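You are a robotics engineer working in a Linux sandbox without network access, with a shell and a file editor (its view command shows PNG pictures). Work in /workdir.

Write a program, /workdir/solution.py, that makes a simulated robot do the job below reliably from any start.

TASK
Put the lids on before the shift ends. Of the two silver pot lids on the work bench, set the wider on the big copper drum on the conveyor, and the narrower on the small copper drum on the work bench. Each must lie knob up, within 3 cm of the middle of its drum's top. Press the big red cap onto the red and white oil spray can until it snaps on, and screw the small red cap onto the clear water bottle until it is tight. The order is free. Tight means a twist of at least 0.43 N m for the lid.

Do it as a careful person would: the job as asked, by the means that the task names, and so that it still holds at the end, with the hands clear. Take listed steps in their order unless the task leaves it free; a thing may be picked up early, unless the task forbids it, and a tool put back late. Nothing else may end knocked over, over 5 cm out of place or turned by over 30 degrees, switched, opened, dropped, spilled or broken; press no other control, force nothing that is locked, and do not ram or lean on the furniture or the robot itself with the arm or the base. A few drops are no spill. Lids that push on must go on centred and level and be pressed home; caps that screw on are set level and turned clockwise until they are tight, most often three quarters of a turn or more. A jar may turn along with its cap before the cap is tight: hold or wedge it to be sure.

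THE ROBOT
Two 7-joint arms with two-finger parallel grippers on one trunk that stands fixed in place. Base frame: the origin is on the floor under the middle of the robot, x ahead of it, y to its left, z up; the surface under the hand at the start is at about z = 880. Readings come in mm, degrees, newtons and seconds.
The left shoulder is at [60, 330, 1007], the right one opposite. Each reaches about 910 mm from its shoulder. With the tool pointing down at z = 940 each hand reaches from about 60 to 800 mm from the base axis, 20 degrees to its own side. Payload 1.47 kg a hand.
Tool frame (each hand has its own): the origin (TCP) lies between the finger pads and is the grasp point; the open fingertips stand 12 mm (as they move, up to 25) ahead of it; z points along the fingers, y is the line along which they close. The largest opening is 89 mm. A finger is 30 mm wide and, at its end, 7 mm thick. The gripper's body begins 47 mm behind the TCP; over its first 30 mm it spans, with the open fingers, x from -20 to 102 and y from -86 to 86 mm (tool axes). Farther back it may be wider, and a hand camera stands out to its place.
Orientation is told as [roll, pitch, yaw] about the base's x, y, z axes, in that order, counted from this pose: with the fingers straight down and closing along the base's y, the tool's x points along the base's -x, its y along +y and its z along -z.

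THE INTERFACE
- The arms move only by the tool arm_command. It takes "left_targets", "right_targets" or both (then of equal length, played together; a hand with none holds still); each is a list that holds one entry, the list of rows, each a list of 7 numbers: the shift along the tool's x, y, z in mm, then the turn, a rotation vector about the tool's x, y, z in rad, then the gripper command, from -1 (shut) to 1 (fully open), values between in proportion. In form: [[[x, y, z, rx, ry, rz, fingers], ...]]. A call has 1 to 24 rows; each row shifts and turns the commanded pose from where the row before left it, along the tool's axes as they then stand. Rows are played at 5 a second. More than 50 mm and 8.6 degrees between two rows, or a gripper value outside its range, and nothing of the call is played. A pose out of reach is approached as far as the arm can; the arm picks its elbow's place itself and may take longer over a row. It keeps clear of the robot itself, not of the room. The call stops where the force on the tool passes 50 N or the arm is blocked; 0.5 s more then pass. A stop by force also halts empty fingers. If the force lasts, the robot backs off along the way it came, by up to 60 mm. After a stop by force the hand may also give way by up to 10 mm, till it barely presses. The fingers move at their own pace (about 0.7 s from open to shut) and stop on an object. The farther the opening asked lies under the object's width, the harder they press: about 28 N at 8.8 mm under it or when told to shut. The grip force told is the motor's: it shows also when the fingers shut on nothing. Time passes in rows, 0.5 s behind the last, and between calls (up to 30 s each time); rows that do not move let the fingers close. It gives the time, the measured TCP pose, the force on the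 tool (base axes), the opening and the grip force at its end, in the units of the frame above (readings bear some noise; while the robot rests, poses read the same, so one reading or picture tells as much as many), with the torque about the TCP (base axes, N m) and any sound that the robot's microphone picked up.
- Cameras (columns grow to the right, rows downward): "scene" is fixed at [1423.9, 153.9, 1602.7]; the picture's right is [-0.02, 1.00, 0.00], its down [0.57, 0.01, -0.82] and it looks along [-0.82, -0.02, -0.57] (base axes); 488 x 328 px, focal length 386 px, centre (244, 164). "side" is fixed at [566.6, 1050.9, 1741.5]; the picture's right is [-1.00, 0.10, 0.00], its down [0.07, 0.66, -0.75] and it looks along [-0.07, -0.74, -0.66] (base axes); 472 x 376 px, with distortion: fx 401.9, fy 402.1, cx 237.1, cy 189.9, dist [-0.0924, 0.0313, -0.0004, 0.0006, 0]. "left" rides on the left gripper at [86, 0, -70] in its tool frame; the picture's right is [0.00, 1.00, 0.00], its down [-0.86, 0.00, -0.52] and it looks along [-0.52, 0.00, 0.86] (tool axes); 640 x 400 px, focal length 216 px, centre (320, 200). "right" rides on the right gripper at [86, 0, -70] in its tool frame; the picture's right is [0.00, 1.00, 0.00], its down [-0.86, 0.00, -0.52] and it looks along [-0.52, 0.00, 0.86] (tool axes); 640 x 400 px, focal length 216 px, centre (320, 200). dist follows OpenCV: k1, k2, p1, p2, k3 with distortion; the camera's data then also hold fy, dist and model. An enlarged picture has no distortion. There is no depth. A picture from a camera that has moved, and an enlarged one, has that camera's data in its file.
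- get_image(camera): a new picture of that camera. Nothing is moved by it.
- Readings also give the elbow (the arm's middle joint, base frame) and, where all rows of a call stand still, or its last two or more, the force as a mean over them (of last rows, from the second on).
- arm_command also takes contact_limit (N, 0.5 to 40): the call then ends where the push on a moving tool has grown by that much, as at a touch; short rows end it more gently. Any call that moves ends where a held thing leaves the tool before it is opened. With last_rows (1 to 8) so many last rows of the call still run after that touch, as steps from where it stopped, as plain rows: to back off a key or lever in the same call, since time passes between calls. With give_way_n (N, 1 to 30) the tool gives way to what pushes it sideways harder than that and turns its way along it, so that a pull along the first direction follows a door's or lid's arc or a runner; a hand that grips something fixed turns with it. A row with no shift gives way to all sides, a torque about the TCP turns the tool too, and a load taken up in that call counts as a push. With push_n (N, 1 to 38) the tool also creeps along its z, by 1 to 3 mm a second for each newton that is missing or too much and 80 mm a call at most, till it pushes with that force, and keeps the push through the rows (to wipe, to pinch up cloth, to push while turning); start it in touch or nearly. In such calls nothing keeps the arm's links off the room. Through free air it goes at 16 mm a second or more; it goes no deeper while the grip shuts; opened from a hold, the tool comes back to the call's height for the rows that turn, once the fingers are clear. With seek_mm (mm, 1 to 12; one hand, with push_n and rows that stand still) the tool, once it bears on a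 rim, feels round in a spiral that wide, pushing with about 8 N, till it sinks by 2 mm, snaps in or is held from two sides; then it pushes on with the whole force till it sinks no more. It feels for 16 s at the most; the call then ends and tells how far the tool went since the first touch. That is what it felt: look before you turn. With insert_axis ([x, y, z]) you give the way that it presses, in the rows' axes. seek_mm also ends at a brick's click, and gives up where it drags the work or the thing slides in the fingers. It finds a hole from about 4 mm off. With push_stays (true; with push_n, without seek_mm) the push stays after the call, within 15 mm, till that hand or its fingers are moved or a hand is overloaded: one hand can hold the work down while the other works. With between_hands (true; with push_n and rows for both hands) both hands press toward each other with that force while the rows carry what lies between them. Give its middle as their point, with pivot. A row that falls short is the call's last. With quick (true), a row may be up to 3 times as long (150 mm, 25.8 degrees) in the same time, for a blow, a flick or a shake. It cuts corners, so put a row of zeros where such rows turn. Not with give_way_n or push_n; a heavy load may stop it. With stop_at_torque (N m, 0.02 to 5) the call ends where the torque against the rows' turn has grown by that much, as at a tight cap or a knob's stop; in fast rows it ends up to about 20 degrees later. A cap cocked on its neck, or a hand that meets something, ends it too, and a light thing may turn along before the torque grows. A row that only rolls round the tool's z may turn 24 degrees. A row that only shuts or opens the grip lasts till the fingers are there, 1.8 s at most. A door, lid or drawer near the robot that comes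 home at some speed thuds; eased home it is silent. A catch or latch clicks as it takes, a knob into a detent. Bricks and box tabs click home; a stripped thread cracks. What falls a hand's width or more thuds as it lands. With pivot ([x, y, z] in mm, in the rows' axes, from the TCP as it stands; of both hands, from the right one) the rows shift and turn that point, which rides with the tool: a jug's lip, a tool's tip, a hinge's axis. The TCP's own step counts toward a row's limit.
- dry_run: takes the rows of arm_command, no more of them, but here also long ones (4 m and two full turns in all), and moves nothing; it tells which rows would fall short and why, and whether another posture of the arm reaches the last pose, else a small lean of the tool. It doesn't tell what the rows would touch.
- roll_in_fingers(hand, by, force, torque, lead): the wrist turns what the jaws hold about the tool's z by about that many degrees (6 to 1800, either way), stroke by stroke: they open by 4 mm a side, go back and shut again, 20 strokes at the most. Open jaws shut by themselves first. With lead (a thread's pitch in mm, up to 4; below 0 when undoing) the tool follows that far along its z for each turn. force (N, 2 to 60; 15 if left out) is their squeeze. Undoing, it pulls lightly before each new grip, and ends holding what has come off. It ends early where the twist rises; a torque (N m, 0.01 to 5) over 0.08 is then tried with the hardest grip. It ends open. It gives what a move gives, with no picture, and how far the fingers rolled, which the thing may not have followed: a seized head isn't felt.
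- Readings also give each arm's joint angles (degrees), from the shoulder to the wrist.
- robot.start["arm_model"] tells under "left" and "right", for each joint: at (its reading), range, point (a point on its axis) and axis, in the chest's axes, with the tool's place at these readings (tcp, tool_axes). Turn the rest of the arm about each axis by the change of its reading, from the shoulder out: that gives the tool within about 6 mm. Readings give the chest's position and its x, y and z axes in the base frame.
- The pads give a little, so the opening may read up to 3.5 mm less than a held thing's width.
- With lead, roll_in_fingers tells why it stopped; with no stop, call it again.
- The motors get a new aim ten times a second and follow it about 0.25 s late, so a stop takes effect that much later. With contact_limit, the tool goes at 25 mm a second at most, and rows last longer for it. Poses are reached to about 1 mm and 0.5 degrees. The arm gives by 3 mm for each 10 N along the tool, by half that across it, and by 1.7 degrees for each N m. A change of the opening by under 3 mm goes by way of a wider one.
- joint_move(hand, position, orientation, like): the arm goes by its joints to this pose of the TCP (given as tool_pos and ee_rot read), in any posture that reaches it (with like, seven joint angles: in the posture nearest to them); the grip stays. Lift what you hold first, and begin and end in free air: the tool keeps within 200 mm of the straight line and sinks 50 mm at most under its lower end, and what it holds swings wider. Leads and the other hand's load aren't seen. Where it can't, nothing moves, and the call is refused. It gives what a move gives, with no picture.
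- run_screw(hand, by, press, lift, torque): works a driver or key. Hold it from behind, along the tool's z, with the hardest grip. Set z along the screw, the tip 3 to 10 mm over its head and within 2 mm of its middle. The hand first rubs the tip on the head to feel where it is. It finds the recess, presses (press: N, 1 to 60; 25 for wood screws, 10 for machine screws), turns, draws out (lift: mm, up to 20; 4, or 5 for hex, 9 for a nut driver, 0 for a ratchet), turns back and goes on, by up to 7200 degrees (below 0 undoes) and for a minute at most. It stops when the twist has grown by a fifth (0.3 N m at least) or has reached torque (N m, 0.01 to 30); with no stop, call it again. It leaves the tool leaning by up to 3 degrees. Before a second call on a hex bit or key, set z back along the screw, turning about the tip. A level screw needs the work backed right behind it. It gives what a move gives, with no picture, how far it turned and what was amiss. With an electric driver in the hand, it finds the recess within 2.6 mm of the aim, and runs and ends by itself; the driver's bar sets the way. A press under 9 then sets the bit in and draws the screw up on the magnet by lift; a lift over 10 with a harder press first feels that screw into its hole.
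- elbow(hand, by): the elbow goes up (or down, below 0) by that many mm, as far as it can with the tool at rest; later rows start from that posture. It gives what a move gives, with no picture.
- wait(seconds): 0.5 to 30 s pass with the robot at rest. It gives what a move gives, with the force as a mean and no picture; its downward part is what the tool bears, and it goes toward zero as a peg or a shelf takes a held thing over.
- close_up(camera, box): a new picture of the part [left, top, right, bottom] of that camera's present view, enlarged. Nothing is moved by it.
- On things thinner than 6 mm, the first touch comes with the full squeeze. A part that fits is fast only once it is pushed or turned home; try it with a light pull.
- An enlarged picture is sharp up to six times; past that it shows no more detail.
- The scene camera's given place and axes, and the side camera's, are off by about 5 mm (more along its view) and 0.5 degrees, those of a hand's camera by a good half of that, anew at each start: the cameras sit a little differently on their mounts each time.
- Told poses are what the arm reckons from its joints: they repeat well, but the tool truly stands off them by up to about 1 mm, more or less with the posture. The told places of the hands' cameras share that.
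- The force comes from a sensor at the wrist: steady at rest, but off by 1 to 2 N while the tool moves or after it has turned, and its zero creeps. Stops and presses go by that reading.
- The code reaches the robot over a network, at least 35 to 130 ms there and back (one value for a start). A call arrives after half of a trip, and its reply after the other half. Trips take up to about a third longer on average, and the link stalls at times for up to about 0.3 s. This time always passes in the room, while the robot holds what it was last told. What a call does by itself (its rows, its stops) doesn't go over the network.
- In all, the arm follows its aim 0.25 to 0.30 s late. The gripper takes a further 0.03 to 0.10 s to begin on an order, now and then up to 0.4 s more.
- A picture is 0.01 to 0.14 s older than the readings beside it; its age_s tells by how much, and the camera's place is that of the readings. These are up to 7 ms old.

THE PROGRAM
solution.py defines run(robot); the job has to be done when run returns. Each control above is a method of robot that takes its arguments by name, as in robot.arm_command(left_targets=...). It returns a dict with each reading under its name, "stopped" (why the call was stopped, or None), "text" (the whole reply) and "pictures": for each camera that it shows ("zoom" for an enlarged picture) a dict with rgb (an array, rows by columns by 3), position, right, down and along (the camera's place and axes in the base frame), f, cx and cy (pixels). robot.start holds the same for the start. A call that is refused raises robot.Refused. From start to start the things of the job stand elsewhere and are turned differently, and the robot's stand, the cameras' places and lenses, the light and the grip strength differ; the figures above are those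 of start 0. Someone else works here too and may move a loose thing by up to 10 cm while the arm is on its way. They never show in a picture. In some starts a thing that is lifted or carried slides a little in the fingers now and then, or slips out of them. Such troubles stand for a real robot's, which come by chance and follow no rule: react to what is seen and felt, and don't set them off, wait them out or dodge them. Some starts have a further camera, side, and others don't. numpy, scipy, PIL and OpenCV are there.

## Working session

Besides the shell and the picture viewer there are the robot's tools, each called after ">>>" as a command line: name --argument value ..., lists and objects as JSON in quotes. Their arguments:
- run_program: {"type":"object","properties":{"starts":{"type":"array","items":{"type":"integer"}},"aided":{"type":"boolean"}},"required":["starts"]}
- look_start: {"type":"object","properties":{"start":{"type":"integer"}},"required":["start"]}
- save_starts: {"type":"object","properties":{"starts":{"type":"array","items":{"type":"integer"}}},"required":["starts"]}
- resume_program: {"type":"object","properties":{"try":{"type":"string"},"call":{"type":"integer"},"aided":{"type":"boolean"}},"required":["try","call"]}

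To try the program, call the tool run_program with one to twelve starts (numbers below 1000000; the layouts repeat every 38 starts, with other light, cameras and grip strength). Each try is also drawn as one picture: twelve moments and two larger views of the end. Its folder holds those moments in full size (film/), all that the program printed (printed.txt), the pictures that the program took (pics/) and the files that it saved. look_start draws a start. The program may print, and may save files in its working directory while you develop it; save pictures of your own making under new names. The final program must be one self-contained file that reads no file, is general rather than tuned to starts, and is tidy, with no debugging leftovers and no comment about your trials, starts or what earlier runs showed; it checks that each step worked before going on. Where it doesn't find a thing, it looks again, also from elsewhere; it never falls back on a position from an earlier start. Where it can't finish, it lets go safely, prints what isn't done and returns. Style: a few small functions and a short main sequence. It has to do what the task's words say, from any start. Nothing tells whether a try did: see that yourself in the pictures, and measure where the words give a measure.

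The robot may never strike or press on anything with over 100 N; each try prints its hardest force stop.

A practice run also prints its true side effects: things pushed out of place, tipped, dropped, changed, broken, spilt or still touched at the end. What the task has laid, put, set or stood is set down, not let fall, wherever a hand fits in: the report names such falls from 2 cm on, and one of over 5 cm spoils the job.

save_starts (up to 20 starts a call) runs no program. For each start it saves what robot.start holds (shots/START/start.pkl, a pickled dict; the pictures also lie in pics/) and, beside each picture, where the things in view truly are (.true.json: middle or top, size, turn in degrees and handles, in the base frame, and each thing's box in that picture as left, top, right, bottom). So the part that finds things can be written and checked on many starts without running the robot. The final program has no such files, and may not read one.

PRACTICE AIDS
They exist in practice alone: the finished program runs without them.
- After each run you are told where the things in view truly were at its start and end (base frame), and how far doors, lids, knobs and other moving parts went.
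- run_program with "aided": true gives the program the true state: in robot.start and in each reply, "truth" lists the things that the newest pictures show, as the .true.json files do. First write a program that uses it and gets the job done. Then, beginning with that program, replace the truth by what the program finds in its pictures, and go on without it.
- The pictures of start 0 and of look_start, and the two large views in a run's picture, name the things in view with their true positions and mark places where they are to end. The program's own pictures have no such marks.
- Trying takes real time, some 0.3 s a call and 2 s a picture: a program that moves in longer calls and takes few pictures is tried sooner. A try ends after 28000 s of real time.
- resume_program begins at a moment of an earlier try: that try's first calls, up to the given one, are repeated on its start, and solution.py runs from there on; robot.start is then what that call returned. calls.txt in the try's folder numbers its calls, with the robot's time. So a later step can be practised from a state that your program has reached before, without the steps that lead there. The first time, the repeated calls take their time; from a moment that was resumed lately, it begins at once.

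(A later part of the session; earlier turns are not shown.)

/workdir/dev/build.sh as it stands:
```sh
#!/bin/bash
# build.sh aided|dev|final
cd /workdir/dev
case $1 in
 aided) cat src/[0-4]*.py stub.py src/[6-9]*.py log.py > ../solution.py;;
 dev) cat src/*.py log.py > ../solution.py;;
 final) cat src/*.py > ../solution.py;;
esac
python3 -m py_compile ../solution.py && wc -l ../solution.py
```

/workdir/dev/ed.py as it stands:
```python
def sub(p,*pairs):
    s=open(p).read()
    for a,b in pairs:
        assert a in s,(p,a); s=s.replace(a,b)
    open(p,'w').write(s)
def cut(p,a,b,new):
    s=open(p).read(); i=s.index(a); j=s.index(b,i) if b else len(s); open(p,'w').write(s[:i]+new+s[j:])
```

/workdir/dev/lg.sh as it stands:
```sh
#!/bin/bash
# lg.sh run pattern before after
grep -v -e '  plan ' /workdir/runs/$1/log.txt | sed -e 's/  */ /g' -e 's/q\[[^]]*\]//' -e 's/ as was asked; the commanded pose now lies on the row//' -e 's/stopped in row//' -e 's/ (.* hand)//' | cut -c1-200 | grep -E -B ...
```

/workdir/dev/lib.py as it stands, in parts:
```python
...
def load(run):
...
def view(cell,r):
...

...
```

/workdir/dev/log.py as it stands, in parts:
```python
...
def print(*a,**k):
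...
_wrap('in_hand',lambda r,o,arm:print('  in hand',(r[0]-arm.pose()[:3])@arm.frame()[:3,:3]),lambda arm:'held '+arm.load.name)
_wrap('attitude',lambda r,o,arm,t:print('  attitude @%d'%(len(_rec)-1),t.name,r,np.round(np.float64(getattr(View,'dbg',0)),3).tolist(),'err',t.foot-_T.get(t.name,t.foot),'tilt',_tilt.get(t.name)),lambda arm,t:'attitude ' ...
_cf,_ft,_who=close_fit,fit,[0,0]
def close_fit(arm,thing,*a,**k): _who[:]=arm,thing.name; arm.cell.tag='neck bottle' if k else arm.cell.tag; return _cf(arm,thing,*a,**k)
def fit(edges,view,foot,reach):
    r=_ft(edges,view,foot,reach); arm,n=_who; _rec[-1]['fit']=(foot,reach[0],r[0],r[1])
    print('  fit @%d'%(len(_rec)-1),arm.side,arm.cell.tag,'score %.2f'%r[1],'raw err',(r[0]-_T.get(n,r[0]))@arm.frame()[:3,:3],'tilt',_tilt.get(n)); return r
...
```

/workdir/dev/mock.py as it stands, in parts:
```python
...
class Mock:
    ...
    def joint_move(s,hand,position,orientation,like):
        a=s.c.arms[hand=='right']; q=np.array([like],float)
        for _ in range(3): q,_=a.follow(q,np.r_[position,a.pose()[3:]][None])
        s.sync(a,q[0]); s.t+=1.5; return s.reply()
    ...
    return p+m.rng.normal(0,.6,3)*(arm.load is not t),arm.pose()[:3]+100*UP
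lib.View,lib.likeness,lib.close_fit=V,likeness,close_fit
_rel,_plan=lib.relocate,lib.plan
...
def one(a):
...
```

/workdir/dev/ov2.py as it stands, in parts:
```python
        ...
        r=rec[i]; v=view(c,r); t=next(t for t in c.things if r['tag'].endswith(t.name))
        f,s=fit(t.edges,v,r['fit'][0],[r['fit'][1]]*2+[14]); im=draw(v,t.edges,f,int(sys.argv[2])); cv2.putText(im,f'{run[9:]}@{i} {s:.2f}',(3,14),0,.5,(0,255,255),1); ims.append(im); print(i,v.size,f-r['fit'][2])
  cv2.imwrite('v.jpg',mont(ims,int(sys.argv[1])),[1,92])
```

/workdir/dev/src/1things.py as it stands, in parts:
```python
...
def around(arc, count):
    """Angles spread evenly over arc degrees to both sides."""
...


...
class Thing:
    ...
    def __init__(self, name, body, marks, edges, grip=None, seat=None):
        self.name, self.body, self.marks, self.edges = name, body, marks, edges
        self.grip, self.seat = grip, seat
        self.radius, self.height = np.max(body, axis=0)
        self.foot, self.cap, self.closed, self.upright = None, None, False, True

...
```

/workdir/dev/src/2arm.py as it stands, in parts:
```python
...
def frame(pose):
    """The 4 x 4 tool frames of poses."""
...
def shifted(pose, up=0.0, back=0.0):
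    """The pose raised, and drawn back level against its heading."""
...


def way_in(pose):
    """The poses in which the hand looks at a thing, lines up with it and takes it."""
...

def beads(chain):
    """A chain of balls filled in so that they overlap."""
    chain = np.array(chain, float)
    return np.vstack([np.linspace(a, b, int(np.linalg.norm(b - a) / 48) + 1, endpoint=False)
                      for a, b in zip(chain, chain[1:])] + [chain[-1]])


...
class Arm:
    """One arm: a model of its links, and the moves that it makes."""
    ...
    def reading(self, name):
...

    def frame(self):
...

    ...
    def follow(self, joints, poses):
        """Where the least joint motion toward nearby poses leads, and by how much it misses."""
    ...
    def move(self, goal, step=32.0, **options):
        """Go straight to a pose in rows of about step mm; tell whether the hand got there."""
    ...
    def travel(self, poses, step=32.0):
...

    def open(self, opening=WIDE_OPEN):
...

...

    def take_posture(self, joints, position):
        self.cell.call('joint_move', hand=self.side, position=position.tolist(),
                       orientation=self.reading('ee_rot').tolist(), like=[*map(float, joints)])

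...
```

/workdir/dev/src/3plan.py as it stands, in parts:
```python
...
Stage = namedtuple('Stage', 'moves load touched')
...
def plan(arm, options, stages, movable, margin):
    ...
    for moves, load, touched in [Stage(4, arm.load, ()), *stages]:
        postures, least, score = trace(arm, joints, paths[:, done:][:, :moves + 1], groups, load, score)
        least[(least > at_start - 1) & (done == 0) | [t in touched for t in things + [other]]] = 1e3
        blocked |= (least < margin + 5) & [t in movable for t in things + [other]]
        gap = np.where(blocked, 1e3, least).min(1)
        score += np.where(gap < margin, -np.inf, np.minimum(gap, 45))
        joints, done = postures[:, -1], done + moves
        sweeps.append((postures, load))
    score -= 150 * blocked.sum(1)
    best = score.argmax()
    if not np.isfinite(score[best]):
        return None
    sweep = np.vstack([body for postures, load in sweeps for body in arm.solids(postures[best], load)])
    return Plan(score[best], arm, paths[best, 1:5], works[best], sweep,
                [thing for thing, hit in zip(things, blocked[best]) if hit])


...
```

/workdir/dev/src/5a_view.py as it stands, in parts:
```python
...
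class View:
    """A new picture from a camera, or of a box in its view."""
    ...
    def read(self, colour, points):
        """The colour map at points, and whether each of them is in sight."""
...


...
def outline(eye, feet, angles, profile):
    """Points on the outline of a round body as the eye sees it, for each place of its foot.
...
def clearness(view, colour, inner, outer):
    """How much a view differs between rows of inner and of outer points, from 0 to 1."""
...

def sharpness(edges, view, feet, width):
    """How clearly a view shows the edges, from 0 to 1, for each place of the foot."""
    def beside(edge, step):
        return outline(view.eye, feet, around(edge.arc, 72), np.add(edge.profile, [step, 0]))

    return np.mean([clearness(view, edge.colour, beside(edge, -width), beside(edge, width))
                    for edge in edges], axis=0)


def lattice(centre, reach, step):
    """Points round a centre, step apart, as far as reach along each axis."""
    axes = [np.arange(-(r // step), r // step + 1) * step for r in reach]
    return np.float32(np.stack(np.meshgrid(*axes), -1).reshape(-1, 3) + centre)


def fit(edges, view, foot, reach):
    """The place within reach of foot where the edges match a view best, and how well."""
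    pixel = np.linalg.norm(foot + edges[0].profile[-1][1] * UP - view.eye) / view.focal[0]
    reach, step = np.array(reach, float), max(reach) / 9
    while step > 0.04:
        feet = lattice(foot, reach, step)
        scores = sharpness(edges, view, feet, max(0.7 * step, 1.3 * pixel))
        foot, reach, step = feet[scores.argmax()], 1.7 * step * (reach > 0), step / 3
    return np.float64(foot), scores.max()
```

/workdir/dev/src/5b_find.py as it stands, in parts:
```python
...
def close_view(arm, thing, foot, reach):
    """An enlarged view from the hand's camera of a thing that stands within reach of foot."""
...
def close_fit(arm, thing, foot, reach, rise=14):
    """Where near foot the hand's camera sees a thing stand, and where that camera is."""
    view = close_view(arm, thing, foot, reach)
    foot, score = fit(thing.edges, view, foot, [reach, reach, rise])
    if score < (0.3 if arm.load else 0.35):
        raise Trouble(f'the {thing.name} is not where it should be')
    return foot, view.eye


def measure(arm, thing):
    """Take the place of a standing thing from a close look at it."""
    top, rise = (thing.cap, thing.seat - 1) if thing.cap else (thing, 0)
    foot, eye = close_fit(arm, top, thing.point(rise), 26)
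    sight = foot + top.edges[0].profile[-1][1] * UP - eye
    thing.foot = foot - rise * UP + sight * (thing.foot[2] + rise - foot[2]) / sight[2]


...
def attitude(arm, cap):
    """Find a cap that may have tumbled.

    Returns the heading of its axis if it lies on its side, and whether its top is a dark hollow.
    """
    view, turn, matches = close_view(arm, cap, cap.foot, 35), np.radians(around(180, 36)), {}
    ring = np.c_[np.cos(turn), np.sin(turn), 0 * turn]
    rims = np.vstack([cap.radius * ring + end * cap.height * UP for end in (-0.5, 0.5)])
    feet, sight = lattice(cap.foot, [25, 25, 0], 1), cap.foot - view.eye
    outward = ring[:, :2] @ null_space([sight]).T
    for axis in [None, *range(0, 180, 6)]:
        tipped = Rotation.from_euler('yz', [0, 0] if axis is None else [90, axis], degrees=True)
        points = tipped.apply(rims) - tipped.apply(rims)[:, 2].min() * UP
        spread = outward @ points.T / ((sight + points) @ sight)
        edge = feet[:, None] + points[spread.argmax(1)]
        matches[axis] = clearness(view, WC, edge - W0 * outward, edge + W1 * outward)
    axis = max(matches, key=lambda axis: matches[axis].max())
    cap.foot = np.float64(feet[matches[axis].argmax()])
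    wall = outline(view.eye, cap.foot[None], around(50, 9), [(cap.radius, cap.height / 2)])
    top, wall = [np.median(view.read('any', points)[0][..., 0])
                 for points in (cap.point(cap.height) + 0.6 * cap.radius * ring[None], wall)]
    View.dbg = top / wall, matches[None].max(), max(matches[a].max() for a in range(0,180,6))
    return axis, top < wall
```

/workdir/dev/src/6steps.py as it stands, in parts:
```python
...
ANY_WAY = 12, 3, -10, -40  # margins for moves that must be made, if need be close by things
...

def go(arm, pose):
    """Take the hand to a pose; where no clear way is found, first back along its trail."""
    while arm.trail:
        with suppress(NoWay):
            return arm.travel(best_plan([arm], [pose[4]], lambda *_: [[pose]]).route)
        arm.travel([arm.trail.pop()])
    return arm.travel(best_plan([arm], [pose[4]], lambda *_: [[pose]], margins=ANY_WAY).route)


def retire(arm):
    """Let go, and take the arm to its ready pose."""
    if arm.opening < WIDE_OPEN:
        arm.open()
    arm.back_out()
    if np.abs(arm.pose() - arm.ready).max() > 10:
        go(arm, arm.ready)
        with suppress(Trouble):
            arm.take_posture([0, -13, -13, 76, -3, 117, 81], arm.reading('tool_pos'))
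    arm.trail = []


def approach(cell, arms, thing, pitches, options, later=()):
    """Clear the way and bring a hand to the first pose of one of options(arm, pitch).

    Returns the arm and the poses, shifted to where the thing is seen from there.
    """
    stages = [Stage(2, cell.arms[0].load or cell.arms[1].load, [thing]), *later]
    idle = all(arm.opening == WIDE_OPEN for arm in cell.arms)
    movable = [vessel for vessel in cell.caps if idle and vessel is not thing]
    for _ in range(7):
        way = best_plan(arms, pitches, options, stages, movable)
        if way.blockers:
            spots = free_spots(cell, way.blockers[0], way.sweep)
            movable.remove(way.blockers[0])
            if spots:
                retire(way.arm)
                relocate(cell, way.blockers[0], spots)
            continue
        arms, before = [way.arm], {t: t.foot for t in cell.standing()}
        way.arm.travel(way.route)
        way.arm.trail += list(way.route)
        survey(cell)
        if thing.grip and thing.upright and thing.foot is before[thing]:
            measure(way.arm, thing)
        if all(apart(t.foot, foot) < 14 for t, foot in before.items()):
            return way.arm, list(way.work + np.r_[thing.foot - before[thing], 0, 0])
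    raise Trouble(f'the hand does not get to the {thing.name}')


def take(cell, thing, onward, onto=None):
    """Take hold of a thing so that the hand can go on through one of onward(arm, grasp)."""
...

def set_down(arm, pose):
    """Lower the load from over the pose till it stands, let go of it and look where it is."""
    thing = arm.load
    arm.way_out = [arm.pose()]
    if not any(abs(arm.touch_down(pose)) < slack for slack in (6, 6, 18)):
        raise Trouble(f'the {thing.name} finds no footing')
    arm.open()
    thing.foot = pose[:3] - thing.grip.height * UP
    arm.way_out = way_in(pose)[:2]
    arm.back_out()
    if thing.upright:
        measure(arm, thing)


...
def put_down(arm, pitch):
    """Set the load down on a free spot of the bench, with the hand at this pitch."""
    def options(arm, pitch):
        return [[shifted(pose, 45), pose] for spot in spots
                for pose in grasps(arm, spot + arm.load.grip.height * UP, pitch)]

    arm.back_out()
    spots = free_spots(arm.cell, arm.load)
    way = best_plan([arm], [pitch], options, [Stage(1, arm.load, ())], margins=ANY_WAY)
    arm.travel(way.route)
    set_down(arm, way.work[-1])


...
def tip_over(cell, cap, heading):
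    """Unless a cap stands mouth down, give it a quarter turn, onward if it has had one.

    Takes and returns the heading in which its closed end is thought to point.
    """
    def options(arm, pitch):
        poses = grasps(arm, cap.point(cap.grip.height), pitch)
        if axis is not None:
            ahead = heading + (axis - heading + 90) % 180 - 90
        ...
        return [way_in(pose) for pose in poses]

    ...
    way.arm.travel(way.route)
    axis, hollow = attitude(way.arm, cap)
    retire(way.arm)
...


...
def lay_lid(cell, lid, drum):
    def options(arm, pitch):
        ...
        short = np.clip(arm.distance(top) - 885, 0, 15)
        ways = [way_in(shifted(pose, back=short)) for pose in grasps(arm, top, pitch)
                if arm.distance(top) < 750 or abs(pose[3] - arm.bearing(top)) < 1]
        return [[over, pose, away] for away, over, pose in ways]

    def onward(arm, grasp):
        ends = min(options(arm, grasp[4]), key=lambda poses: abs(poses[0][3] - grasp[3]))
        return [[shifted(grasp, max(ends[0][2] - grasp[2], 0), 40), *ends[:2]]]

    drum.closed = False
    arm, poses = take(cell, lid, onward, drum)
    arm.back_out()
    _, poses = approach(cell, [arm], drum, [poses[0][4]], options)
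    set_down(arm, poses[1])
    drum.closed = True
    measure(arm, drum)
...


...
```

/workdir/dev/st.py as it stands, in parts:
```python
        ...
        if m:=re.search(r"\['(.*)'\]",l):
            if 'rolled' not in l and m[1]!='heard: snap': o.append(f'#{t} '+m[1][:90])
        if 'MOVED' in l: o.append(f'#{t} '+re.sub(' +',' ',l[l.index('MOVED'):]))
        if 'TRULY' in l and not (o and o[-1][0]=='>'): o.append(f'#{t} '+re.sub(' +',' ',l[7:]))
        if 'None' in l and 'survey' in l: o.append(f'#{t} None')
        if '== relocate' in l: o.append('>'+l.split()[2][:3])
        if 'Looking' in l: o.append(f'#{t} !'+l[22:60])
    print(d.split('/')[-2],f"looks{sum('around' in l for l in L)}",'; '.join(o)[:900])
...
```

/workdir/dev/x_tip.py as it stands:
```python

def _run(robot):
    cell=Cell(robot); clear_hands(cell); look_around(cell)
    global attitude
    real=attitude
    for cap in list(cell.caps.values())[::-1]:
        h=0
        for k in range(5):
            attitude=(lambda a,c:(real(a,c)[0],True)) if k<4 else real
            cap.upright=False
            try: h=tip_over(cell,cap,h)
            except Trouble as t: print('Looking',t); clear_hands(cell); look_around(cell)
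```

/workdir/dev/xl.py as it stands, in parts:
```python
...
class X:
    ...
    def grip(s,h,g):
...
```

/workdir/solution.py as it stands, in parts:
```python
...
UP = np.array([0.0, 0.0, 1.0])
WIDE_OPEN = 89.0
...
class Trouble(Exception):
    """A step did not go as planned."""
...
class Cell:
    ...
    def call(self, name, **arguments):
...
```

```bash
cd /workdir/dev && python3 - <<'E'
from ed import *
cut('src/5a_view.py','def sharpness(','def lattice(','''def standing_match(thing, view, feet, width):
    """How clearly a view shows a thing's edges, for each place of its foot."""
    def beside(edge, step):
        return outline(view.eye, feet, around(edge.arc, 72), np.add(edge.profile, [step, 0]))

    return np.mean([clearness(view, edge.colour, beside(edge, -width), beside(edge, width))
                    for edge in thing.edges], axis=0)


def lying_match(axis, cap, view, feet, width):
    """How clearly a view shows a cap on its side, its axis in this heading, for each place."""
    turn, sight = np.radians(around(180, 48)), feet.mean(0) - view.eye
    ring = np.c_[np.cos(turn), np.sin(turn)]
    rims = np.vstack([np.insert(cap.radius * ring, 0, end * cap.height, 1) for end in (-0.5, 0.5)])
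    rims = Rotation.from_euler('z', axis, degrees=True).apply(rims) + cap.radius * UP
    outward = ring @ null_space([sight]).T
    edge = feet[:, None] + rims[np.argmax(outward @ rims.T / ((sight + rims) @ sight), axis=1)]
    return clearness(view, 'any', edge - width * outward, edge + width * outward)


''')
sub('src/5a_view.py',('''def fit(edges, view, foot, reach):
    """The place within reach of foot where the edges match a view best, and how well."""
    pixel = np.linalg.norm(foot + edges[0].profile[-1][1] * UP - view.eye) / view.focal[0]''',
'''def fit(match, thing, view, foot, reach):
    """The place within reach of foot where a thing matches a view best, and how well."""
    pixel = np.linalg.norm(foot + thing.rim * UP - view.eye) / view.focal[0]'''),
("sharpness(edges, view, feet, max","match(thing, view, feet, max"))
sub('src/1things.py',("self.grip, self.seat = grip, seat","self.grip, self.seat, self.rim = grip, seat, edges[0].profile[-1][1]"))
sub('src/5b_find.py',("fit(thing.edges, view","fit(standing_match, thing, view"),("top.edges[0].profile[-1][1]","top.rim"))
cut('src/5b_find.py','    view, turn, matches =',None,'''    view = close_view(arm, cap, cap.foot, 35)
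    matches = {None: standing_match, **{a: partial(lying_match, a) for a in range(0, 180, 6)}}
    fits = {axis: fit(match, cap, view, cap.foot, [27, 27, 10]) for axis, match in matches.items()}
    axis = max(fits, key=lambda axis: fits[axis][1])
    foot, score = fits[axis]
    if score < 0.35:
        raise Trouble(f'the {cap.name} is not where it should be')
    cap.foot = np.r_[foot[:2], cap.foot[2]]
    top = outline(view.eye, foot[None], around(180, 24), [(0.75 * cap.radius, cap.height)])
    wall = outline(view.eye, foot[None], around(50, 24), [(cap.radius, cap.height / 2)])
    top, wall = [np.median(view.read('any', points)[0][..., 0]) for points in (top, wall)]
    View.dbg = top / wall, fits[None][1], max(fits[a][1] for a in range(0,180,6))
    return axis, top < wall


''')
sub('log.py',("def fit(edges,view,foot,reach):\n    r=_ft(edges,view,foot,reach);","def fit(match,thing,view,foot,reach):\n    r=_ft(match,thing,view,foot,reach)\n    if reach[0]==27: return r\n   "))
sub('ov2.py',("fit(t.edges,v,","fit(standing_match,t,v,"))
sub('t29.py',("[:0]","[:9]"))
E
OMP_NUM_THREADS=1 python3 t29.py 018,019,021 1 1 any | cut -c1-420; ./build.sh dev; cat x_tip.py >> ../solution.py
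```

```text
big cap 42 [(0.77, 0.112, None, '125@70'), (0.78, 0.077, None, '125@230'), (0.79, 0.076, None, '125@28'), (0.79, 0.077, None, '125@174'), (0.8, 0.077, None, '125@216'), (0.81, 0.077, None, '125@290'), (1.26, 0.226, None, '110@10'), (1.28, 0.172, None, '109@10'), (1.36, 0.214, None, '126@10')] 
   [(1.47, 0.06, None, '120@12'), (1.38, 0.068, None, '123@12'), (0.79, 0.076, None, '125@28')]
small cap 40 [(1.48, 0.029, None, '110@31'), (1.52, 0.036, None, '102@31'), (1.53, 0.111, None, '118@36'), (1.54, 0.026, None, '111@31'), (1.55, 0.036, None, '113@36'), (1.64, 0.046, None, '101@31'), (1.7, 0.034, None, '120@36'), (1.77, 0.21, None, '84@29'), (1.81, 0.031, None, '114@36')] 
   [(2.42, -0.007, 30, '115@36'), (2.61, -0.004, 24, '105@36'), (2.8, -0.001, 168, '116@36')]
1246 ../solution.py
```

>>> run_program --starts '[115,98,99]' --aided true

```text
start 115: the program ran to its end; ended at 555 s after 311 calls; force stops 0; side effects: none; picture: runs/023_start115/film.png
truly, at the start (base frame, mm): metal lid middle [633.0, 80.0, 911.0], turned -90.0 degrees; second copper drum top top [922.0, 166.0, 1024.0], turned -168.0 degrees; small pot lid middle [310.0, 305.0, 911.0], turned 88.0 degrees; drum small top top [565.0, 301.0, 1000.0], turned -126.0 degrees; penetrating oil can middle [396.0, 117.0, 961.0], turned 119.0 degrees; rinse water bottle middle [415.0, -224.0, 1001.0], turned -36.0 degrees
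truly, at the end (base frame, mm): metal lid middle [633.0, 80.0, 911.0], turned -90.0 degrees; second copper drum top top [922.0, 166.0, 1024.0], turned -168.0 degrees; small pot lid middle [310.0, 305.0, 911.0], turned 88.0 degrees; drum small top top [565.0, 301.0, 1000.0], turned -126.0 degrees; penetrating oil can middle [396.0, 117.0, 961.0], turned 119.0 degrees; rinse water bottle middle [415.0, -224.0, 1001.0], turned -36.0 degrees; small copper drum middle [565.0, 301.0, 940.0], turned -86.0 degrees

start 98: the program ran to its end; ended at 560 s after 294 calls; force stops 0; side effects: none; picture: runs/023_start98/film.png
truly, at the start (base frame, mm): metal lid middle [544.0, 160.0, 911.0], turned 6.0 degrees; second copper drum top top [935.0, 156.0, 1024.0], turned 53.0 degrees; small pot lid middle [318.0, 367.0, 911.0], turned 133.0 degrees; drum small top top [562.0, 474.0, 1000.0], turned -50.0 degrees; penetrating oil can middle [270.0, 139.0, 961.0], turned 118.0 degrees; rinse water bottle middle [366.0, -16.0, 1001.0], turned 98.0 degrees; lid middle [380.0, 130.0, 903.0], turned -90.0 degrees; lid middle [600.0, 20.0, 891.0], turned -90.0 degrees
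truly, at the end (base frame, mm): metal lid middle [544.0, 160.0, 911.0], turned 6.0 degrees; second copper drum top top [935.0, 156.0, 1024.0], turned 53.0 degrees; small pot lid middle [318.0, 367.0, 911.0], turned 133.0 degrees; drum small top top [562.0, 474.0, 1000.0], turned -50.0 degrees; penetrating oil can middle [270.0, 139.0, 961.0], turned 118.0 degrees; rinse water bottle middle [366.0, -16.0, 1001.0], turned 98.0 degrees; small copper drum middle [562.0, 474.0, 940.0], turned -10.0 degrees; lid middle [475.0, 294.0, 891.0], turned -165.0 degrees

start 99: the program crashed; ended at 370 s after 221 calls; force stops 0; side effects: none; picture: runs/023_start99/film.png
truly, at the start (base frame, mm): metal lid middle [606.0, -195.0, 911.0], turned 90.0 degrees; second copper drum top top [910.0, -252.0, 1024.0], turned -63.0 degrees; small pot lid middle [342.0, 196.0, 911.0], turned -12.0 degrees; drum small top top [610.0, 100.0, 1000.0], turned -130.0 degrees; penetrating oil can middle [461.0, -125.0, 961.0], turned 82.0 degrees; rinse water bottle middle [332.0, -526.0, 1001.0], turned 129.0 degrees; small copper drum middle [610.0, 100.0, 940.0], turned -90.0 degrees; nut middle [645.0, 245.0, 884.0], turned -90.0 degrees
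truly, at the end (base frame, mm): metal lid middle [606.0, -195.0, 911.0], turned 90.0 degrees; second copper drum top top [910.0, -252.0, 1024.0], turned -63.0 degrees; small pot lid middle [342.0, 196.0, 911.0], turned -12.0 degrees; drum small top top [610.0, 100.0, 1000.0], turned -130.0 degrees; penetrating oil can middle [461.0, -125.0, 961.0], turned 82.0 degrees; rinse water bottle middle [557.0, -343.0, 1001.0], turned 130.0 degrees; lid middle [428.0, -439.0, 897.0], turned 65.0 degrees; lid middle [380.0, -270.0, 903.0], turned -90.0 degrees; bolt middle [488.0, 400.0, 889.0], turned -90.0 degrees; bolt middle [488.0, 490.0, 889.0], turned -83.0 degrees; polish tin middle [565.0, 470.0, 893.0], turned -80.0 degrees; sanding block middle [570.0, 320.0, 895.0], turned -10.0 degrees
truly, parts that move: degreaser bottle trigger turns from 0 (shut) to 20 (open) degrees: -0 at the start, -0 to -0 on the way, -0 at the end
Traceback (most recent call last):
  File "solution.py", line 1257, in _run
    try: h=tip_over(cell,cap,h)
           ~~~~~~~~^^^^^^^^^^^^
  File "solution.py", line 1220, in g
    r=f(*a,**k)
  File "solution.py", line 923, in tip_over
    retire(arm)
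    ~~~~~~^^^^^
  File "solution.py", line 785, in retire
    go(arm, arm.ready)
    ~~^^^^^^^^^^^^^^^^
  File "solution.py", line 776, in go
    return arm.travel(best_plan([arm], [pose[4]], lambda *_: [[pose]], margins=ANY_WAY).route)
                      ~~~~~~~~~^^^^^^^^^^^^^^^^^^^^^^^^^^^^^^^^^^^^^^^^^^^^^^^^^^^^^^^^
  File "solution.py", line 453, in best_plan
    raise NoWay('there is no clear way for the hand')
<run_path>.NoWay: there is no clear way for the hand

During handling of the above exception, another exception occurred:

Traceback (most recent call last):
  File "solution.py", line 1243, in run
    try: _run(robot)
         ~~~~^^^^^^^
  File "solution.py", line 1258, in _run
    except Trouble as t: print('Looking',t); clear_hands(cell); look_around(cell)
                                             ~~~~~~~~~~~^^^^^^
  File "solution.py", line 1148, in clear_hands
    retire(arm)
    ~~~~~~^^^^^
  File "solution.py", line 785, in retire
    go(arm, arm.ready)
    ~~^^^^^^^^^^^^^^^^
  File "solution.py", line 776, in go
    return arm.travel(best_plan([arm], [pose[4]], lambda *_: [[pose]], margins=ANY_WAY).route)
                      ~~~~~~~~~^^^^^^^^^^^^^^^^^^^^^^^^^^^^^^^^^^^^^^^^^^^^^^^^^^^^^^^^
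  File "solution.py", line 453, in best_plan
    raise NoWay('there is no clear way for the hand')
<run_path>.NoWay: there is no clear way for the hand
```

```bash
cd /workdir/dev && for r in 115 98 99; do echo $r; ./lg.sh 023_start$r 'attitude|Looking|relocate' | grep -v -e '^--' | sed 's/np\.//;s/attitude//' | cut -c1-130 | head -14; done;  grep -v '  plan' ../runs/023_start99/log.txt | sed -e 's/  */ /g' | tail -13 | cut -c1-130
```

```text
115
  @9 small cap (None, False_) [2.139, 0.637, 0.619] err [ 3.5 -0.4 0. ] tilt 0
  @15 small cap (84, False_) [3.39, 0.366, 0.567] err [2.6 2.1 5. ] tilt 90
  @21 small cap (None, True_) [0.752, 0.64, 0.584] err [3.5 0.2 0. ] tilt 180
  @27 small cap (96, False_) [3.41, 0.416, 0.59] err [2.8 0.7 3. ] tilt 90
  @33 small cap (None, False_) [1.911, 0.642, 0.617] err [3.9 0.3 0. ] tilt 0
  @35 big cap (None, False_) [1.763, 0.586, 0.496] err [2.9 0.4 0. ] tilt 0
  @41 big cap (168, False_) [3.457, 0.322, 0.587] err [2.8 1.6 2. ] tilt 90
  @47 big cap (None, True_) [0.788, 0.64, 0.566] err [-3.5 1. 0. ] tilt 180
  @53 big cap (36, False_) [2.418, 0.296, 0.601] err [-0.5 1.8 9. ] tilt 90
  @59 big cap (None, False_) [1.866, 0.623, 0.536] err [-0.9 3.1 0. ] tilt 0
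98
  @8 small cap (None, False_) [1.632, 0.606, 0.554] err [-1.9 -4.9 0. ] tilt 0
  @13 small cap (126, False_) [3.297, 0.311, 0.575] err [-2. -6.6 7. ] tilt 90
  @18 small cap (None, True_) [0.733, 0.627, 0.582] err [-2.6 -5. 0. ] tilt 180
  @23 small cap (120, False_) [3.747, 0.33, 0.589] err [-0.6 -7.7 6. ] tilt 90
  @28 small cap (None, False_) [2.732, 0.611, 0.578] err [1.1 6. 0. ] tilt 0
  @30 big cap (None, False_) [1.716, 0.601, 0.515] err [-4.5 -3.1 0. ] tilt 0
  @35 big cap (60, False_) [1.591, 0.308, 0.568] err [-1.3 -9.2 4. ] tilt 90
Looking there is no clear way for the hand
  @44 big cap (60, False_) [1.861, 0.303, 0.568] err [ 0.7 -9.3 4. ] tilt 90
Looking there is no clear way for the hand
  @53 big cap (60, False_) [1.696, 0.301, 0.559] err [ 0.7 -9.3 4. ] tilt 90
Looking there is no clear way for the hand
  @62 big cap (60, False_) [1.828, 0.274, 0.561] err [ 0.8 -9.2 4. ] tilt 90
Looking there is no clear way for the hand
99
  @8 small cap (None, False_) [2.182, 0.582, 0.44] err [-1.2 0.8 0. ] tilt 0
Looking the small cap is not in the fingers
  @20 small cap (None, True_) [0.97, 0.544, 0.476] err [-1.7 0.6 0. ] tilt 180
  @25 small cap (144, False_) [3.629, 0.318, 0.523] err [-4.3 1. 7. ] tilt 90
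== relocate bottle 
  @37 small cap (None, False_) [2.136, 0.609, 0.461] err [-0.8 1. 0. ] tilt 0
  @42 small cap (None, True_) [0.944, 0.611, 0.522] err [-0.8 1.7 0. ] tilt 180
Looking there is no clear way for the hand
 #211 [353] arm r [ 423.6 -423.6 956.2 -24.5 18.1] F[-0.6 -0.3 0.9] Mz0.07 gap 34.0 q[ -2 -41 -12 172 -148 29 148] 
 #212 [354] arm r [ 425.3 -424.6 951. -24.5 18.2] F[-0.6 -0.4 0.9] Mz0.07 gap 34.0 q[ -1 -40 -12 172 -148 30 148] 
 #213 [356] arm r [ 425.7 -423.9 926.6 -24.5 17.8] F[-0.1 0. 0.1] Mz0.0 gap 34.0 q[ 2 -34 -14 174 -152 37 154] 4 
 #214 [359] arm r [ 426.8 -424.2 906.4 -24.5 18. ] F[-0.9 -0.5 2.3] Mz0.05 gap 34.0 q[ 4 -29 -15 174 -154 42 158] 3 stopped in row
 #215 [360] arm r [ 426.1 -424.5 906.6 -24.6 18. ] F[ 0.2 -0.4 1.6] Mz0.02 gap 88.8 q[ 4 -29 -15 174 -154 42 158] 
 #216 [362] arm r [ 414.8 -418.6 950.4 -24.6 17.7] F[-0.2 0.3 -0.3] Mz-0.01 gap 88.8 q[ -1 -44 -13 175 -146 30 146] 
 #217 [363] arm r [ 371.7 -399.1 1016.2 -24.7 18.2] F[-0.4 0.3 -0.4] Mz0.0 gap 88.8 q[ -29 -72 3 177 -118 -4 120] 
 #218 [367] arm r [ 398.6 -411.6 989. -73.7 73.2] F[ 0.4 0. -0.5] Mz0.0 gap 88.8 q[-127 -80 56 123 -117 -95 176] ['right hand out 
 #219 [368] arm r [ 398.1 -412.5 991.5 -73.6 73.8] F[ 0.3 -0.1 -0.7] Mz0.0 gap 88.8 q[-127 -79 56 122 -118 -95 175] ['right hand o
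 #220 [369] arm r [ 396.8 -413.1 994.4 -73.6 73.7] F[ 0.3 0.2 -0.8] Mz0.0 gap 88.8 q[-127 -79 56 122 -118 -95 175] ['right hand ou
 #221 [370] arm r [ 395.8 -414.8 998. -73.6 74.2] F[ 0.6 0.2 -0.7] Mz0.0 gap 88.8 q[-128 -78 56 122 -118 -95 175] ['right hand out
Looking there is no clear way for the hand
real 534
```

```bash
cd /workdir/dev && python3 - <<'E'
from ed import *
sub('src/5b_find.py',("key=lambda axis: fits[axis][1])","key=lambda axis: fits[axis][1] + 0.08 * (axis is None))"),("top < wall","top < 1.12 * wall"),
("    View.dbg = top / wall, fits[None][1], max(fits[a][1] for a in range(0,180,6))\n",""),("range(0, 180, 6)","range(0, 180, 9)"))
cut('src/2arm.py','    def take_posture(',None,'''    def take_route(self, route):
        self.trail += [self.pose(), *route[:-1]]
        self.travel(route)

    def take_posture(self, joints, pose):
        """Go by the joints to a pose, in the posture nearest to the given one."""
        angles = Rotation.from_matrix(frame(pose)[:3, :3] * [-1, 1, -1]).as_euler('xyz', degrees=True)
        self.cell.call('joint_move', hand=self.side, position=pose[:3].tolist(),
                       orientation=angles.tolist(), like=[*map(float, joints)])

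    def back_out(self):
        """Leave by the way in, and bend the elbow if the arm is then stretched."""
        while self.way_out:
            self.travel([self.way_out.pop()], 20)
        joints, pose = self.reading('joint angles'), self.pose()
        if joints[3] < 30:
            pose[:2] += 0.04 * (self.shoulder - pose[:3])[:2]
            self.take_posture(joints + [0, -12, 0, 28, 0, 0, 0], pose)


''')
sub('src/3plan.py',("    score -= 150 * blocked.sum(1)\n","    straight_wrist = np.maximum(40 - joints[:, 5], 0)\n    score -= 150 * blocked.sum(1) + straight_wrist\n"))
cut('src/6steps.py','def go(','def approach(','''def go(arm, pose):
    """Take the hand to a pose; where no clear way is found, first back along its trail."""
    search = partial(best_plan, [arm], [pose[4]], lambda *_: [[pose]])
    for earlier in arm.trail[:-4:-1]:
        with suppress(NoWay):
            return arm.take_route(search().route)
        arm.move(earlier, 5, contact_limit=6)
    return arm.take_route(search(margins=ANY_WAY).route)


def retire(arm):
    """Let go, and take the arm to its ready pose and posture."""
    if arm.opening < WIDE_OPEN:
        arm.open()
    arm.back_out()
    if np.abs(arm.pose() - arm.ready).max() > 10:
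        with suppress(NoWay):
            go(arm, arm.ready)
        with suppress(Trouble):
            arm.take_posture([0, -13, -13, 76, -3, 117, 81], arm.ready)
    arm.trail = []


''')
sub('src/6steps.py',('''        way.arm.travel(way.route)
        way.arm.trail += list(way.route)
''','''        way.arm.travel(way.route)
'''),("arm.travel(way.route)","arm.take_route(way.route)"),
('''        return [[shifted(pose, 45), pose] for spot in spots
''','''        return [down_and_away(pose) for spot in spots
'''),("options, [Stage(1, arm.load, ())], margins","options, [Stage(2, arm.load, ())], margins"),("set_down(arm, way.work[-1])","set_down(arm, way.work[1])"),
('''        ways = [way_in(shifted(pose, back=short))''','''        return [down_and_away(shifted(pose, back=short))'''),("        return [[over, pose, away] for away, over, pose in ways]\n",""))
sub('src/2arm.py',('''def beads(''','''def down_and_away(pose):
    """The poses in which the hand brings a thing over its place, sets it down and leaves it."""
    away, over, _ = way_in(pose)
    return [over, pose, away]


def beads('''))
sub('log.py',("np.round(np.float64(getattr(View,'dbg',0)),3).tolist(),",""))
sub('mock.py',("a.follow(q,np.r_[position,a.pose()[3:]][None])","a.follow(q,np.r_[position,(a.ready if like[1]==-13 else a.pose())[3:]][None])"),
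("lib.View,lib.likeness,","def attitude(arm,cap): cap.foot=close_fit(arm,cap,cap.foot,27)[0]*[1,1,0]+cap.foot*UP; return None,False\nlib.attitude=attitude\nlib.View,lib.likeness,"))
E
cat > x_drop.py <<'E'

_play=Arm.play; _rng=np.random.default_rng(); _left={}
def _dropping(self,rows,**o):
    n=self.load and self.load.name
    if n in DROP and not o:
        k=_left.setdefault(n,int(_rng.integers(4,34))); _left[n]-=len(rows)
        if 0<=k<len(rows):
            R=[[*map(float,r),-1. if i<k else 1.] for i,r in enumerate(rows[:k+2])]
            self.cell.call('arm_command',**{self.side+'_targets':[R]}); print('Looking: INJECTED drop of',n,self.pose()[:3].round())
            rows=np.zeros((2,6))
    return _play(self,rows,**o)
Arm.play=_dropping
E
./build.sh dev; cat x_drop.py >> ../solution.py; echo "DROP=['big cap','small cap','wide lid','narrow lid']" >> ../solution.py; python3 mock.py all - 0 | cut -c1-200
```

```text
1258 ../solution.py
7/0 ok  309s cpu32 p126 [8, 3, 1, 0]  >tle >tle 
11/0 ok  303s cpu33 p126 [19, 2, 1, 0]  >tle >tle 
12/0 ok  310s cpu28 p126 [11, 7, 0, 2]  >can >can 
14/0 ok  330s cpu36 p126 [3, 11, 0, 0]  >tle >tle 
17/0 ok  312s cpu37 p126 [6, 8, 1, 0] (8, 'left narrow lid t11') >tle >tle 
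18/0 ok  343s cpu48 p150 [8, 7, 1, 25]  >can >can >tle >tle 
19/0 ok  301s cpu37 p126 [14, 3, 0, 1]  >can >can 
24/0 ok  300s cpu24 p126 [17, 1, 0, 2]  >can >can 
29/0 ok  322s cpu28 p134 [6, 2, 0, 2]  >can >can >can 
34/0 BAD 493s cpu46 p184 [19, 298, 0, 0]   {'there is no clear way for the hand.': 6, 'Not done: lay the narrow lid on the small drum.': 1}
```

```bash
cd /workdir/dev && python3 - <<'E'
from ed import *
sub('src/6steps.py',("*ends[:2]]]","*ends]]"),
('''def set_down(''','''def carry(arm, onto, options):
    """Bring the load to a thing.  If there is no way, it will be taken at another pitch."""
    load = arm.load
    arm.back_out()
    try:
        return approach(arm.cell, [arm], onto, [round(arm.pose()[4])], options)[1]
    except NoWay:
        load.grip = load.grip._replace(pitches=np.roll(load.grip.pitches, -1))
        raise


def set_down('''),
('''    arm.back_out()
    _, poses = approach(cell, [arm], vessel, [round(arm.pose()[4])], options)
''','''    poses = carry(arm, vessel, options)
'''),
('''    arm, poses = take(cell, lid, onward, drum)
    arm.back_out()
    _, poses = approach(cell, [arm], drum, [poses[0][4]], options)
    set_down(arm, poses[1])
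''','''    arm, _ = take(cell, lid, onward, drum)
    set_down(arm, carry(arm, drum, options)[1])
'''))
E
./build.sh dev; cat x_drop.py >> ../solution.py; echo "DROP=['big cap','small cap','wide lid','narrow lid']" >> ../solution.py; python3 mock.py 34,0,29,4 - 0,1 | cut -c1-200
sed -i "s/if 'Looking' in l: o.append(f'#{t} !'+l\[22:60\])/if 'INJECT' in l: o.append(f'#{t} DROP '+re.sub('[ .]+',' ',l[26:]))\n        elif 'attitude @' in l: o.append('att '+l[l.index('('):l.index(')')+1].replace('np.','')+l.split('tilt')[1])\n        elif 'Looking' in l: o.append(f'#{t} !'+l[22:52])/; s/m\[1\]!='heard: snap'/'heard' not in m[1]/; s/if 'MOVED' in l: o/if 0: o/; s/re.sub(' +',' ',l\[7:\]))/re.sub(r'\\\\[.*?\\\\] |\\\\.0','',l[15:],1).replace('.0',''))/" st.py
```

```text
1266 ../solution.py
29/0 ok  322s cpu34 p134 [6, 2, 0, 2]  >can >can >can 
```

>>> run_program --starts '[127,129,130,134,135,136]' --aided true

```text
start 127: the program ran to its end; ended at 561 s after 431 calls; force stops 0; side effects: none; picture: runs/024_start127/film.png
truly, at the start (base frame, mm): metal lid middle [549.0, 5.0, 911.0], turned -82.0 degrees; second copper drum top top [912.0, -170.0, 1024.0], turned -79.0 degrees; small pot lid middle [243.0, 144.0, 911.0], turned -156.0 degrees; drum small top top [560.0, 250.0, 1000.0], turned -130.0 degrees; penetrating oil can middle [227.0, -104.0, 961.0], turned -151.0 degrees; rinse water bottle middle [413.0, -413.0, 1001.0], turned -21.0 degrees; lid middle [330.0, -120.0, 903.0], turned -90.0 degrees; small copper drum middle [560.0, 250.0, 940.0], turned -90.0 degrees; lid middle [550.0, -230.0, 891.0], turned -90.0 degrees
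truly, at the end (base frame, mm): metal lid middle [915.0, -168.0, 1055.0], turned -135.0 degrees; second copper drum top top [912.0, -170.0, 1024.0], turned -79.0 degrees; small pot lid middle [560.0, 251.0, 1031.0], turned -164.0 degrees; drum small top top [560.0, 250.0, 1000.0], turned -130.0 degrees; penetrating oil can middle [227.0, -104.0, 961.0], turned -151.0 degrees; rinse water bottle middle [414.0, -414.0, 1001.0], turned -21.0 degrees; lid middle [414.0, -414.0, 1116.0], turned -5.0 degrees; small copper drum middle [560.0, 250.0, 940.0], turned -90.0 degrees; sanding block middle [520.0, 470.0, 895.0], turned -10.0 degrees; bolt middle [438.0, 550.0, 889.0], turned -90.0 degrees
Not done: press the big cap onto the spray can.

start 129: the program ran to its end; ended at 519 s after 368 calls; force stops 0; side effects: none; picture: runs/024_start129/film.png
truly, at the start (base frame, mm): metal lid middle [547.0, -11.0, 911.0], turned 175.0 degrees; second copper drum top top [883.0, -109.0, 1024.0], turned -97.0 degrees; small pot lid middle [248.0, 263.0, 911.0], turned 45.0 degrees; drum small top top [510.0, 216.0, 1000.0], turned -124.0 degrees; penetrating oil can middle [343.0, 43.0, 961.0], turned 85.0 degrees; rinse water bottle middle [231.0, -212.0, 1001.0], turned 107.0 degrees; lid middle [330.0, -120.0, 903.0], turned -90.0 degrees; small copper drum middle [510.0, 216.0, 940.0], turned -84.0 degrees; lid middle [550.0, -230.0, 891.0], turned -90.0 degrees
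truly, at the end (base frame, mm): metal lid middle [879.0, -105.0, 1055.0], turned 118.0 degrees; second copper drum top top [883.0, -109.0, 1024.0], turned -97.0 degrees; small pot lid middle [509.0, 221.0, 1031.0], turned 20.0 degrees; drum small top top [510.0, 216.0, 1000.0], turned -124.0 degrees; penetrating oil can middle [341.0, 44.0, 961.0], turned 85.0 degrees; rinse water bottle middle [230.0, -213.0, 1001.0], turned 103.0 degrees; lid middle [230.0, -213.0, 1115.0], turned -31.0 degrees; small copper drum middle [510.0, 216.0, 940.0], turned -84.0 degrees; sanding block middle [520.0, 470.0, 895.0], turned -10.0 degrees; bolt middle [438.0, 550.0, 889.0], turned -90.0 degrees

start 130: the program ran to its end; ended at 920 s after 674 calls; force stops 0; side effects: lubricant can/cap was dropped, not set down; water bottle/cap was dropped, not set down; picture: runs/024_start130/film.png
truly, at the start (base frame, mm): metal lid middle [557.0, 10.0, 911.0], turned -80.0 degrees; second copper drum top top [877.0, 107.0, 1024.0], turned 97.0 degrees; small pot lid middle [340.0, 358.0, 911.0], turned -49.0 degrees; drum small top top [560.0, 350.0, 1000.0], turned -130.0 degrees; penetrating oil can middle [240.0, 135.0, 961.0], turned -152.0 degrees; rinse water bottle middle [258.0, -166.0, 1001.0], turned -146.0 degrees; lid middle [330.0, -20.0, 903.0], turned -90.0 degrees; small copper drum middle [560.0, 350.0, 940.0], turned -90.0 degrees; lid middle [550.0, -130.0, 891.0], turned -90.0 degrees
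truly, at the end (base frame, mm): metal lid middle [875.0, 110.0, 1055.0], turned -103.0 degrees; second copper drum top top [877.0, 107.0, 1024.0], turned 97.0 degrees; small pot lid middle [562.0, 354.0, 1031.0], turned -53.0 degrees; drum small top top [560.0, 350.0, 1000.0], turned -130.0 degrees; penetrating oil can middle [239.0, 135.0, 961.0], turned -151.0 degrees; rinse water bottle middle [258.0, -162.0, 1001.0], turned -145.0 degrees; lid middle [258.0, -162.0, 1116.0], turned 175.0 degrees; small copper drum middle [560.0, 350.0, 940.0], turned -90.0 degrees; lid middle [239.0, 135.0, 1033.0], turned -86.0 degrees; sanding block middle [520.0, 570.0, 895.0], turned -10.0 degrees

start 134: the program ran to its end; ended at 361 s after 289 calls; force stops 0; side effects: none; picture: runs/024_start134/film.png
truly, at the start (base frame, mm): metal lid middle [550.0, 17.0, 911.0], turned -78.0 degrees; second copper drum top top [882.0, -129.0, 1024.0], turned 156.0 degrees; small pot lid middle [354.0, 301.0, 911.0], turned -177.0 degrees; drum small top top [560.0, 300.0, 1000.0], turned -130.0 degrees; penetrating oil can middle [321.0, 64.0, 961.0], turned -54.0 degrees; rinse water bottle middle [397.0, -326.0, 1001.0], turned -45.0 degrees; lid middle [330.0, -70.0, 903.0], turned -90.0 degrees; lid middle [550.0, -180.0, 891.0], turned -90.0 degrees; small copper drum middle [560.0, 300.0, 940.0], turned -90.0 degrees
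truly, at the end (base frame, mm): metal lid middle [881.0, -129.0, 1055.0], turned -170.0 degrees; second copper drum top top [882.0, -129.0, 1024.0], turned 156.0 degrees; small pot lid middle [562.0, 300.0, 1031.0], turned -177.0 degrees; drum small top top [560.0, 300.0, 1000.0], turned -130.0 degrees; penetrating oil can middle [320.0, 65.0, 961.0], turned -54.0 degrees; rinse water bottle middle [401.0, -325.0, 1001.0], turned -45.0 degrees; lid middle [401.0, -325.0, 1116.0], turned -14.0 degrees; small copper drum middle [560.0, 300.0, 940.0], turned -90.0 degrees; sanding block middle [520.0, 520.0, 895.0], turned -10.0 degrees; bolt middle [438.0, 600.0, 889.0], turned -90.0 degrees; lid middle [320.0, 65.0, 1033.0], turned -13.0 degrees

start 135: the program ran to its end; ended at 1963 s after 1416 calls; force stops 0; side effects: lubricant can/cap is still touched; lubricant can/cap was dropped, not set down; water bottle/cap was dropped, not set down; picture: runs/024_start135/film.png
truly, at the start (base frame, mm): metal lid middle [605.0, -57.0, 911.0], turned 87.0 degrees; second copper drum top top [890.0, -253.0, 1024.0], turned 1.0 degrees; small pot lid middle [299.0, 85.0, 911.0], turned -71.0 degrees; drum small top top [586.0, 170.0, 1000.0], turned 54.0 degrees; penetrating oil can middle [304.0, -65.0, 961.0], turned -78.0 degrees; rinse water bottle middle [414.0, -347.0, 1001.0], turned -29.0 degrees; lid middle [380.0, -170.0, 903.0], turned -90.0 degrees; small copper drum middle [586.0, 170.0, 940.0], turned 94.0 degrees; lid middle [600.0, -280.0, 891.0], turned -90.0 degrees
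truly, at the end (base frame, mm): metal lid middle [896.0, -248.0, 1055.0], turned 6.0 degrees; second copper drum top top [890.0, -253.0, 1024.0], turned 1.0 degrees; small pot lid middle [587.0, 166.0, 1031.0], turned -57.0 degrees; drum small top top [586.0, 170.0, 1000.0], turned 54.0 degrees; penetrating oil can middle [304.0, -65.0, 961.0], turned -78.0 degrees; rinse water bottle middle [412.0, -352.0, 1001.0], turned -53.0 degrees; lid middle [412.0, -352.0, 1118.0], turned -37.0 degrees; bolt middle [488.0, 500.0, 889.0], turned -90.0 degrees; sanding block middle [570.0, 420.0, 895.0], turned -10.0 degrees; bolt middle [488.0, 590.0, 889.0], turned -83.0 degrees
Not done: press the big cap onto the spray can.
Not done: screw the small cap onto the bottle.

start 136: the program ran to its end; ended at 504 s after 377 calls; force stops 0; side effects: metal lid was dropped, not set down; metal lid was let fall 17 cm into its place; picture: runs/024_start136/film.png
truly, at the start (base frame, mm): metal lid middle [544.0, 160.0, 911.0], turned 6.0 degrees; second copper drum top top [935.0, 156.0, 1024.0], turned 53.0 degrees; small pot lid middle [318.0, 367.0, 911.0], turned 133.0 degrees; drum small top top [562.0, 474.0, 1000.0], turned -50.0 degrees; penetrating oil can middle [270.0, 139.0, 961.0], turned 118.0 degrees; rinse water bottle middle [366.0, -16.0, 1001.0], turned 98.0 degrees; lid middle [380.0, 130.0, 903.0], turned -90.0 degrees; lid middle [600.0, 20.0, 891.0], turned -90.0 degrees
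truly, at the end (base frame, mm): metal lid middle [664.0, 135.0, 938.0], turned -47.0 degrees; second copper drum top top [935.0, 156.0, 1024.0], turned 53.0 degrees; small pot lid middle [564.0, 473.0, 1031.0], turned 95.0 degrees; drum small top top [562.0, 474.0, 1000.0], turned -50.0 degrees; penetrating oil can middle [271.0, 140.0, 961.0], turned 118.0 degrees; rinse water bottle middle [364.0, -15.0, 1001.0], turned 98.0 degrees; small copper drum middle [562.0, 474.0, 940.0], turned -10.0 degrees; lid middle [271.0, 140.0, 1033.0], turned -56.0 degrees; lid middle [364.0, -15.0, 1115.0], turned -3.0 degrees
Not done: lay the wide lid on the big drum.
```

```bash
cd /workdir/dev; python3 st.py 024 | sed 's/ is not in the[a-z .]*//g; s/shifted //g'
```

```text
024_start127 looks7 #53 DROP big cap [ 226 -106 1106 ]; #54 !big cap; #98 !hand touched something on its ; miss0; roll256; #294 !hand touched something on its ; #331 !hand touched something on its ; #369 !hand touched something on its ; #406 !hand touched something on its 
024_start129 looks3 noside; #99 DROP small cap [ 231 -214 1195 ]; #100 !small cap; att (None, False_) 0; miss0; roll239; >bot; #250 DROP wide lid [ 529 -58 1032 ]; #251 !wide lid; #260  wide lid [547, -33, 911] tilt 0; >bot
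024_start130 looks7 #43 DROP big cap [ 274 41 1079 ]; #44 !big cap; #53  big cap [237, 47, 903] tilt 0; att (None, False_) 0; #159 DROP small cap [ 258 -157 1194 ]; #160 !small cap; att (None, True_) 180; #208 !small cap; #217  small cap [418, 236, 891] tilt 180; #248 !wide lid; #257  wide lid [497, -12, 911] tilt 0; #286 DROP wide lid [499 -9 995 ]; #287 !wide lid; att (None, True_) 180; #383  small cap [346, 246, 897] tilt 90; att (99, False_) 90; att (None, False_) 0; #459 !small cap does not slip onto t; att (None, False_) 0; miss7; roll256
024_start134 looks2 miss1; roll243; #205  narrow lid [319, 319, 911] tilt 0; #224 DROP narrow lid [ 301 324 1067 ]; #225 !narrow lid
024_start135 looks18 #53 DROP big cap [ 302 -70 1105 ]; #54 !big cap; #109 !e is no clear way for the hand; #199 DROP small cap [ 423 -321 1194 ]; #200 !small cap; att (None, True_) 180; >bot; att (81, False_) 90; #353  small cap [580, -278, 891] tilt 0; att (None, False_) 0; #376 !small cap; #615 !e is no clear way for the hand; #669 !e is no clear way for the hand; att (None, False_) 0; miss7; >spr; #834 !e is no clear way for the hand; miss7; >spr; #883 !e is no clear way for the hand; #937 !e is no clear way for the hand; #991 !e is no clear way for the hand; miss7; >spr; #1045 !e is no clear way for the hand; miss7; >spr; #1099 !e is no clear way for the hand; >bot; #1176 !bottle finds no footing.; #1185  bottle [434, -327, 1001] tilt 0; #1185 !bottle is not where it should ; >bot; #1263 !bottle finds no footing.; #1273  bottle [442, -243,
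024_start136 looks7 noside; miss1; roll238; #175 DROP wide lid [ 753 155 1138 ]; #176 !wide lid; #184  wide lid [664, 135, 938] tilt 20; #201 !wide lid is not where it shoul; #264 !wide lid is not where it shoul; #293 !wide lid is not where it shoul; #322 !wide lid is not where it shoul; #351 !wide lid is not where it shoul/workdir/dev/st.py:16: DeprecationWarning: 'count' is passed as positional argument
  if 'TRULY' in l and not (o and o[-1][0]=='>'): o.append(f'#{t} '+re.sub(r'\[.*?\] |\.0','',l[15:],1).replace('.0',''))
```

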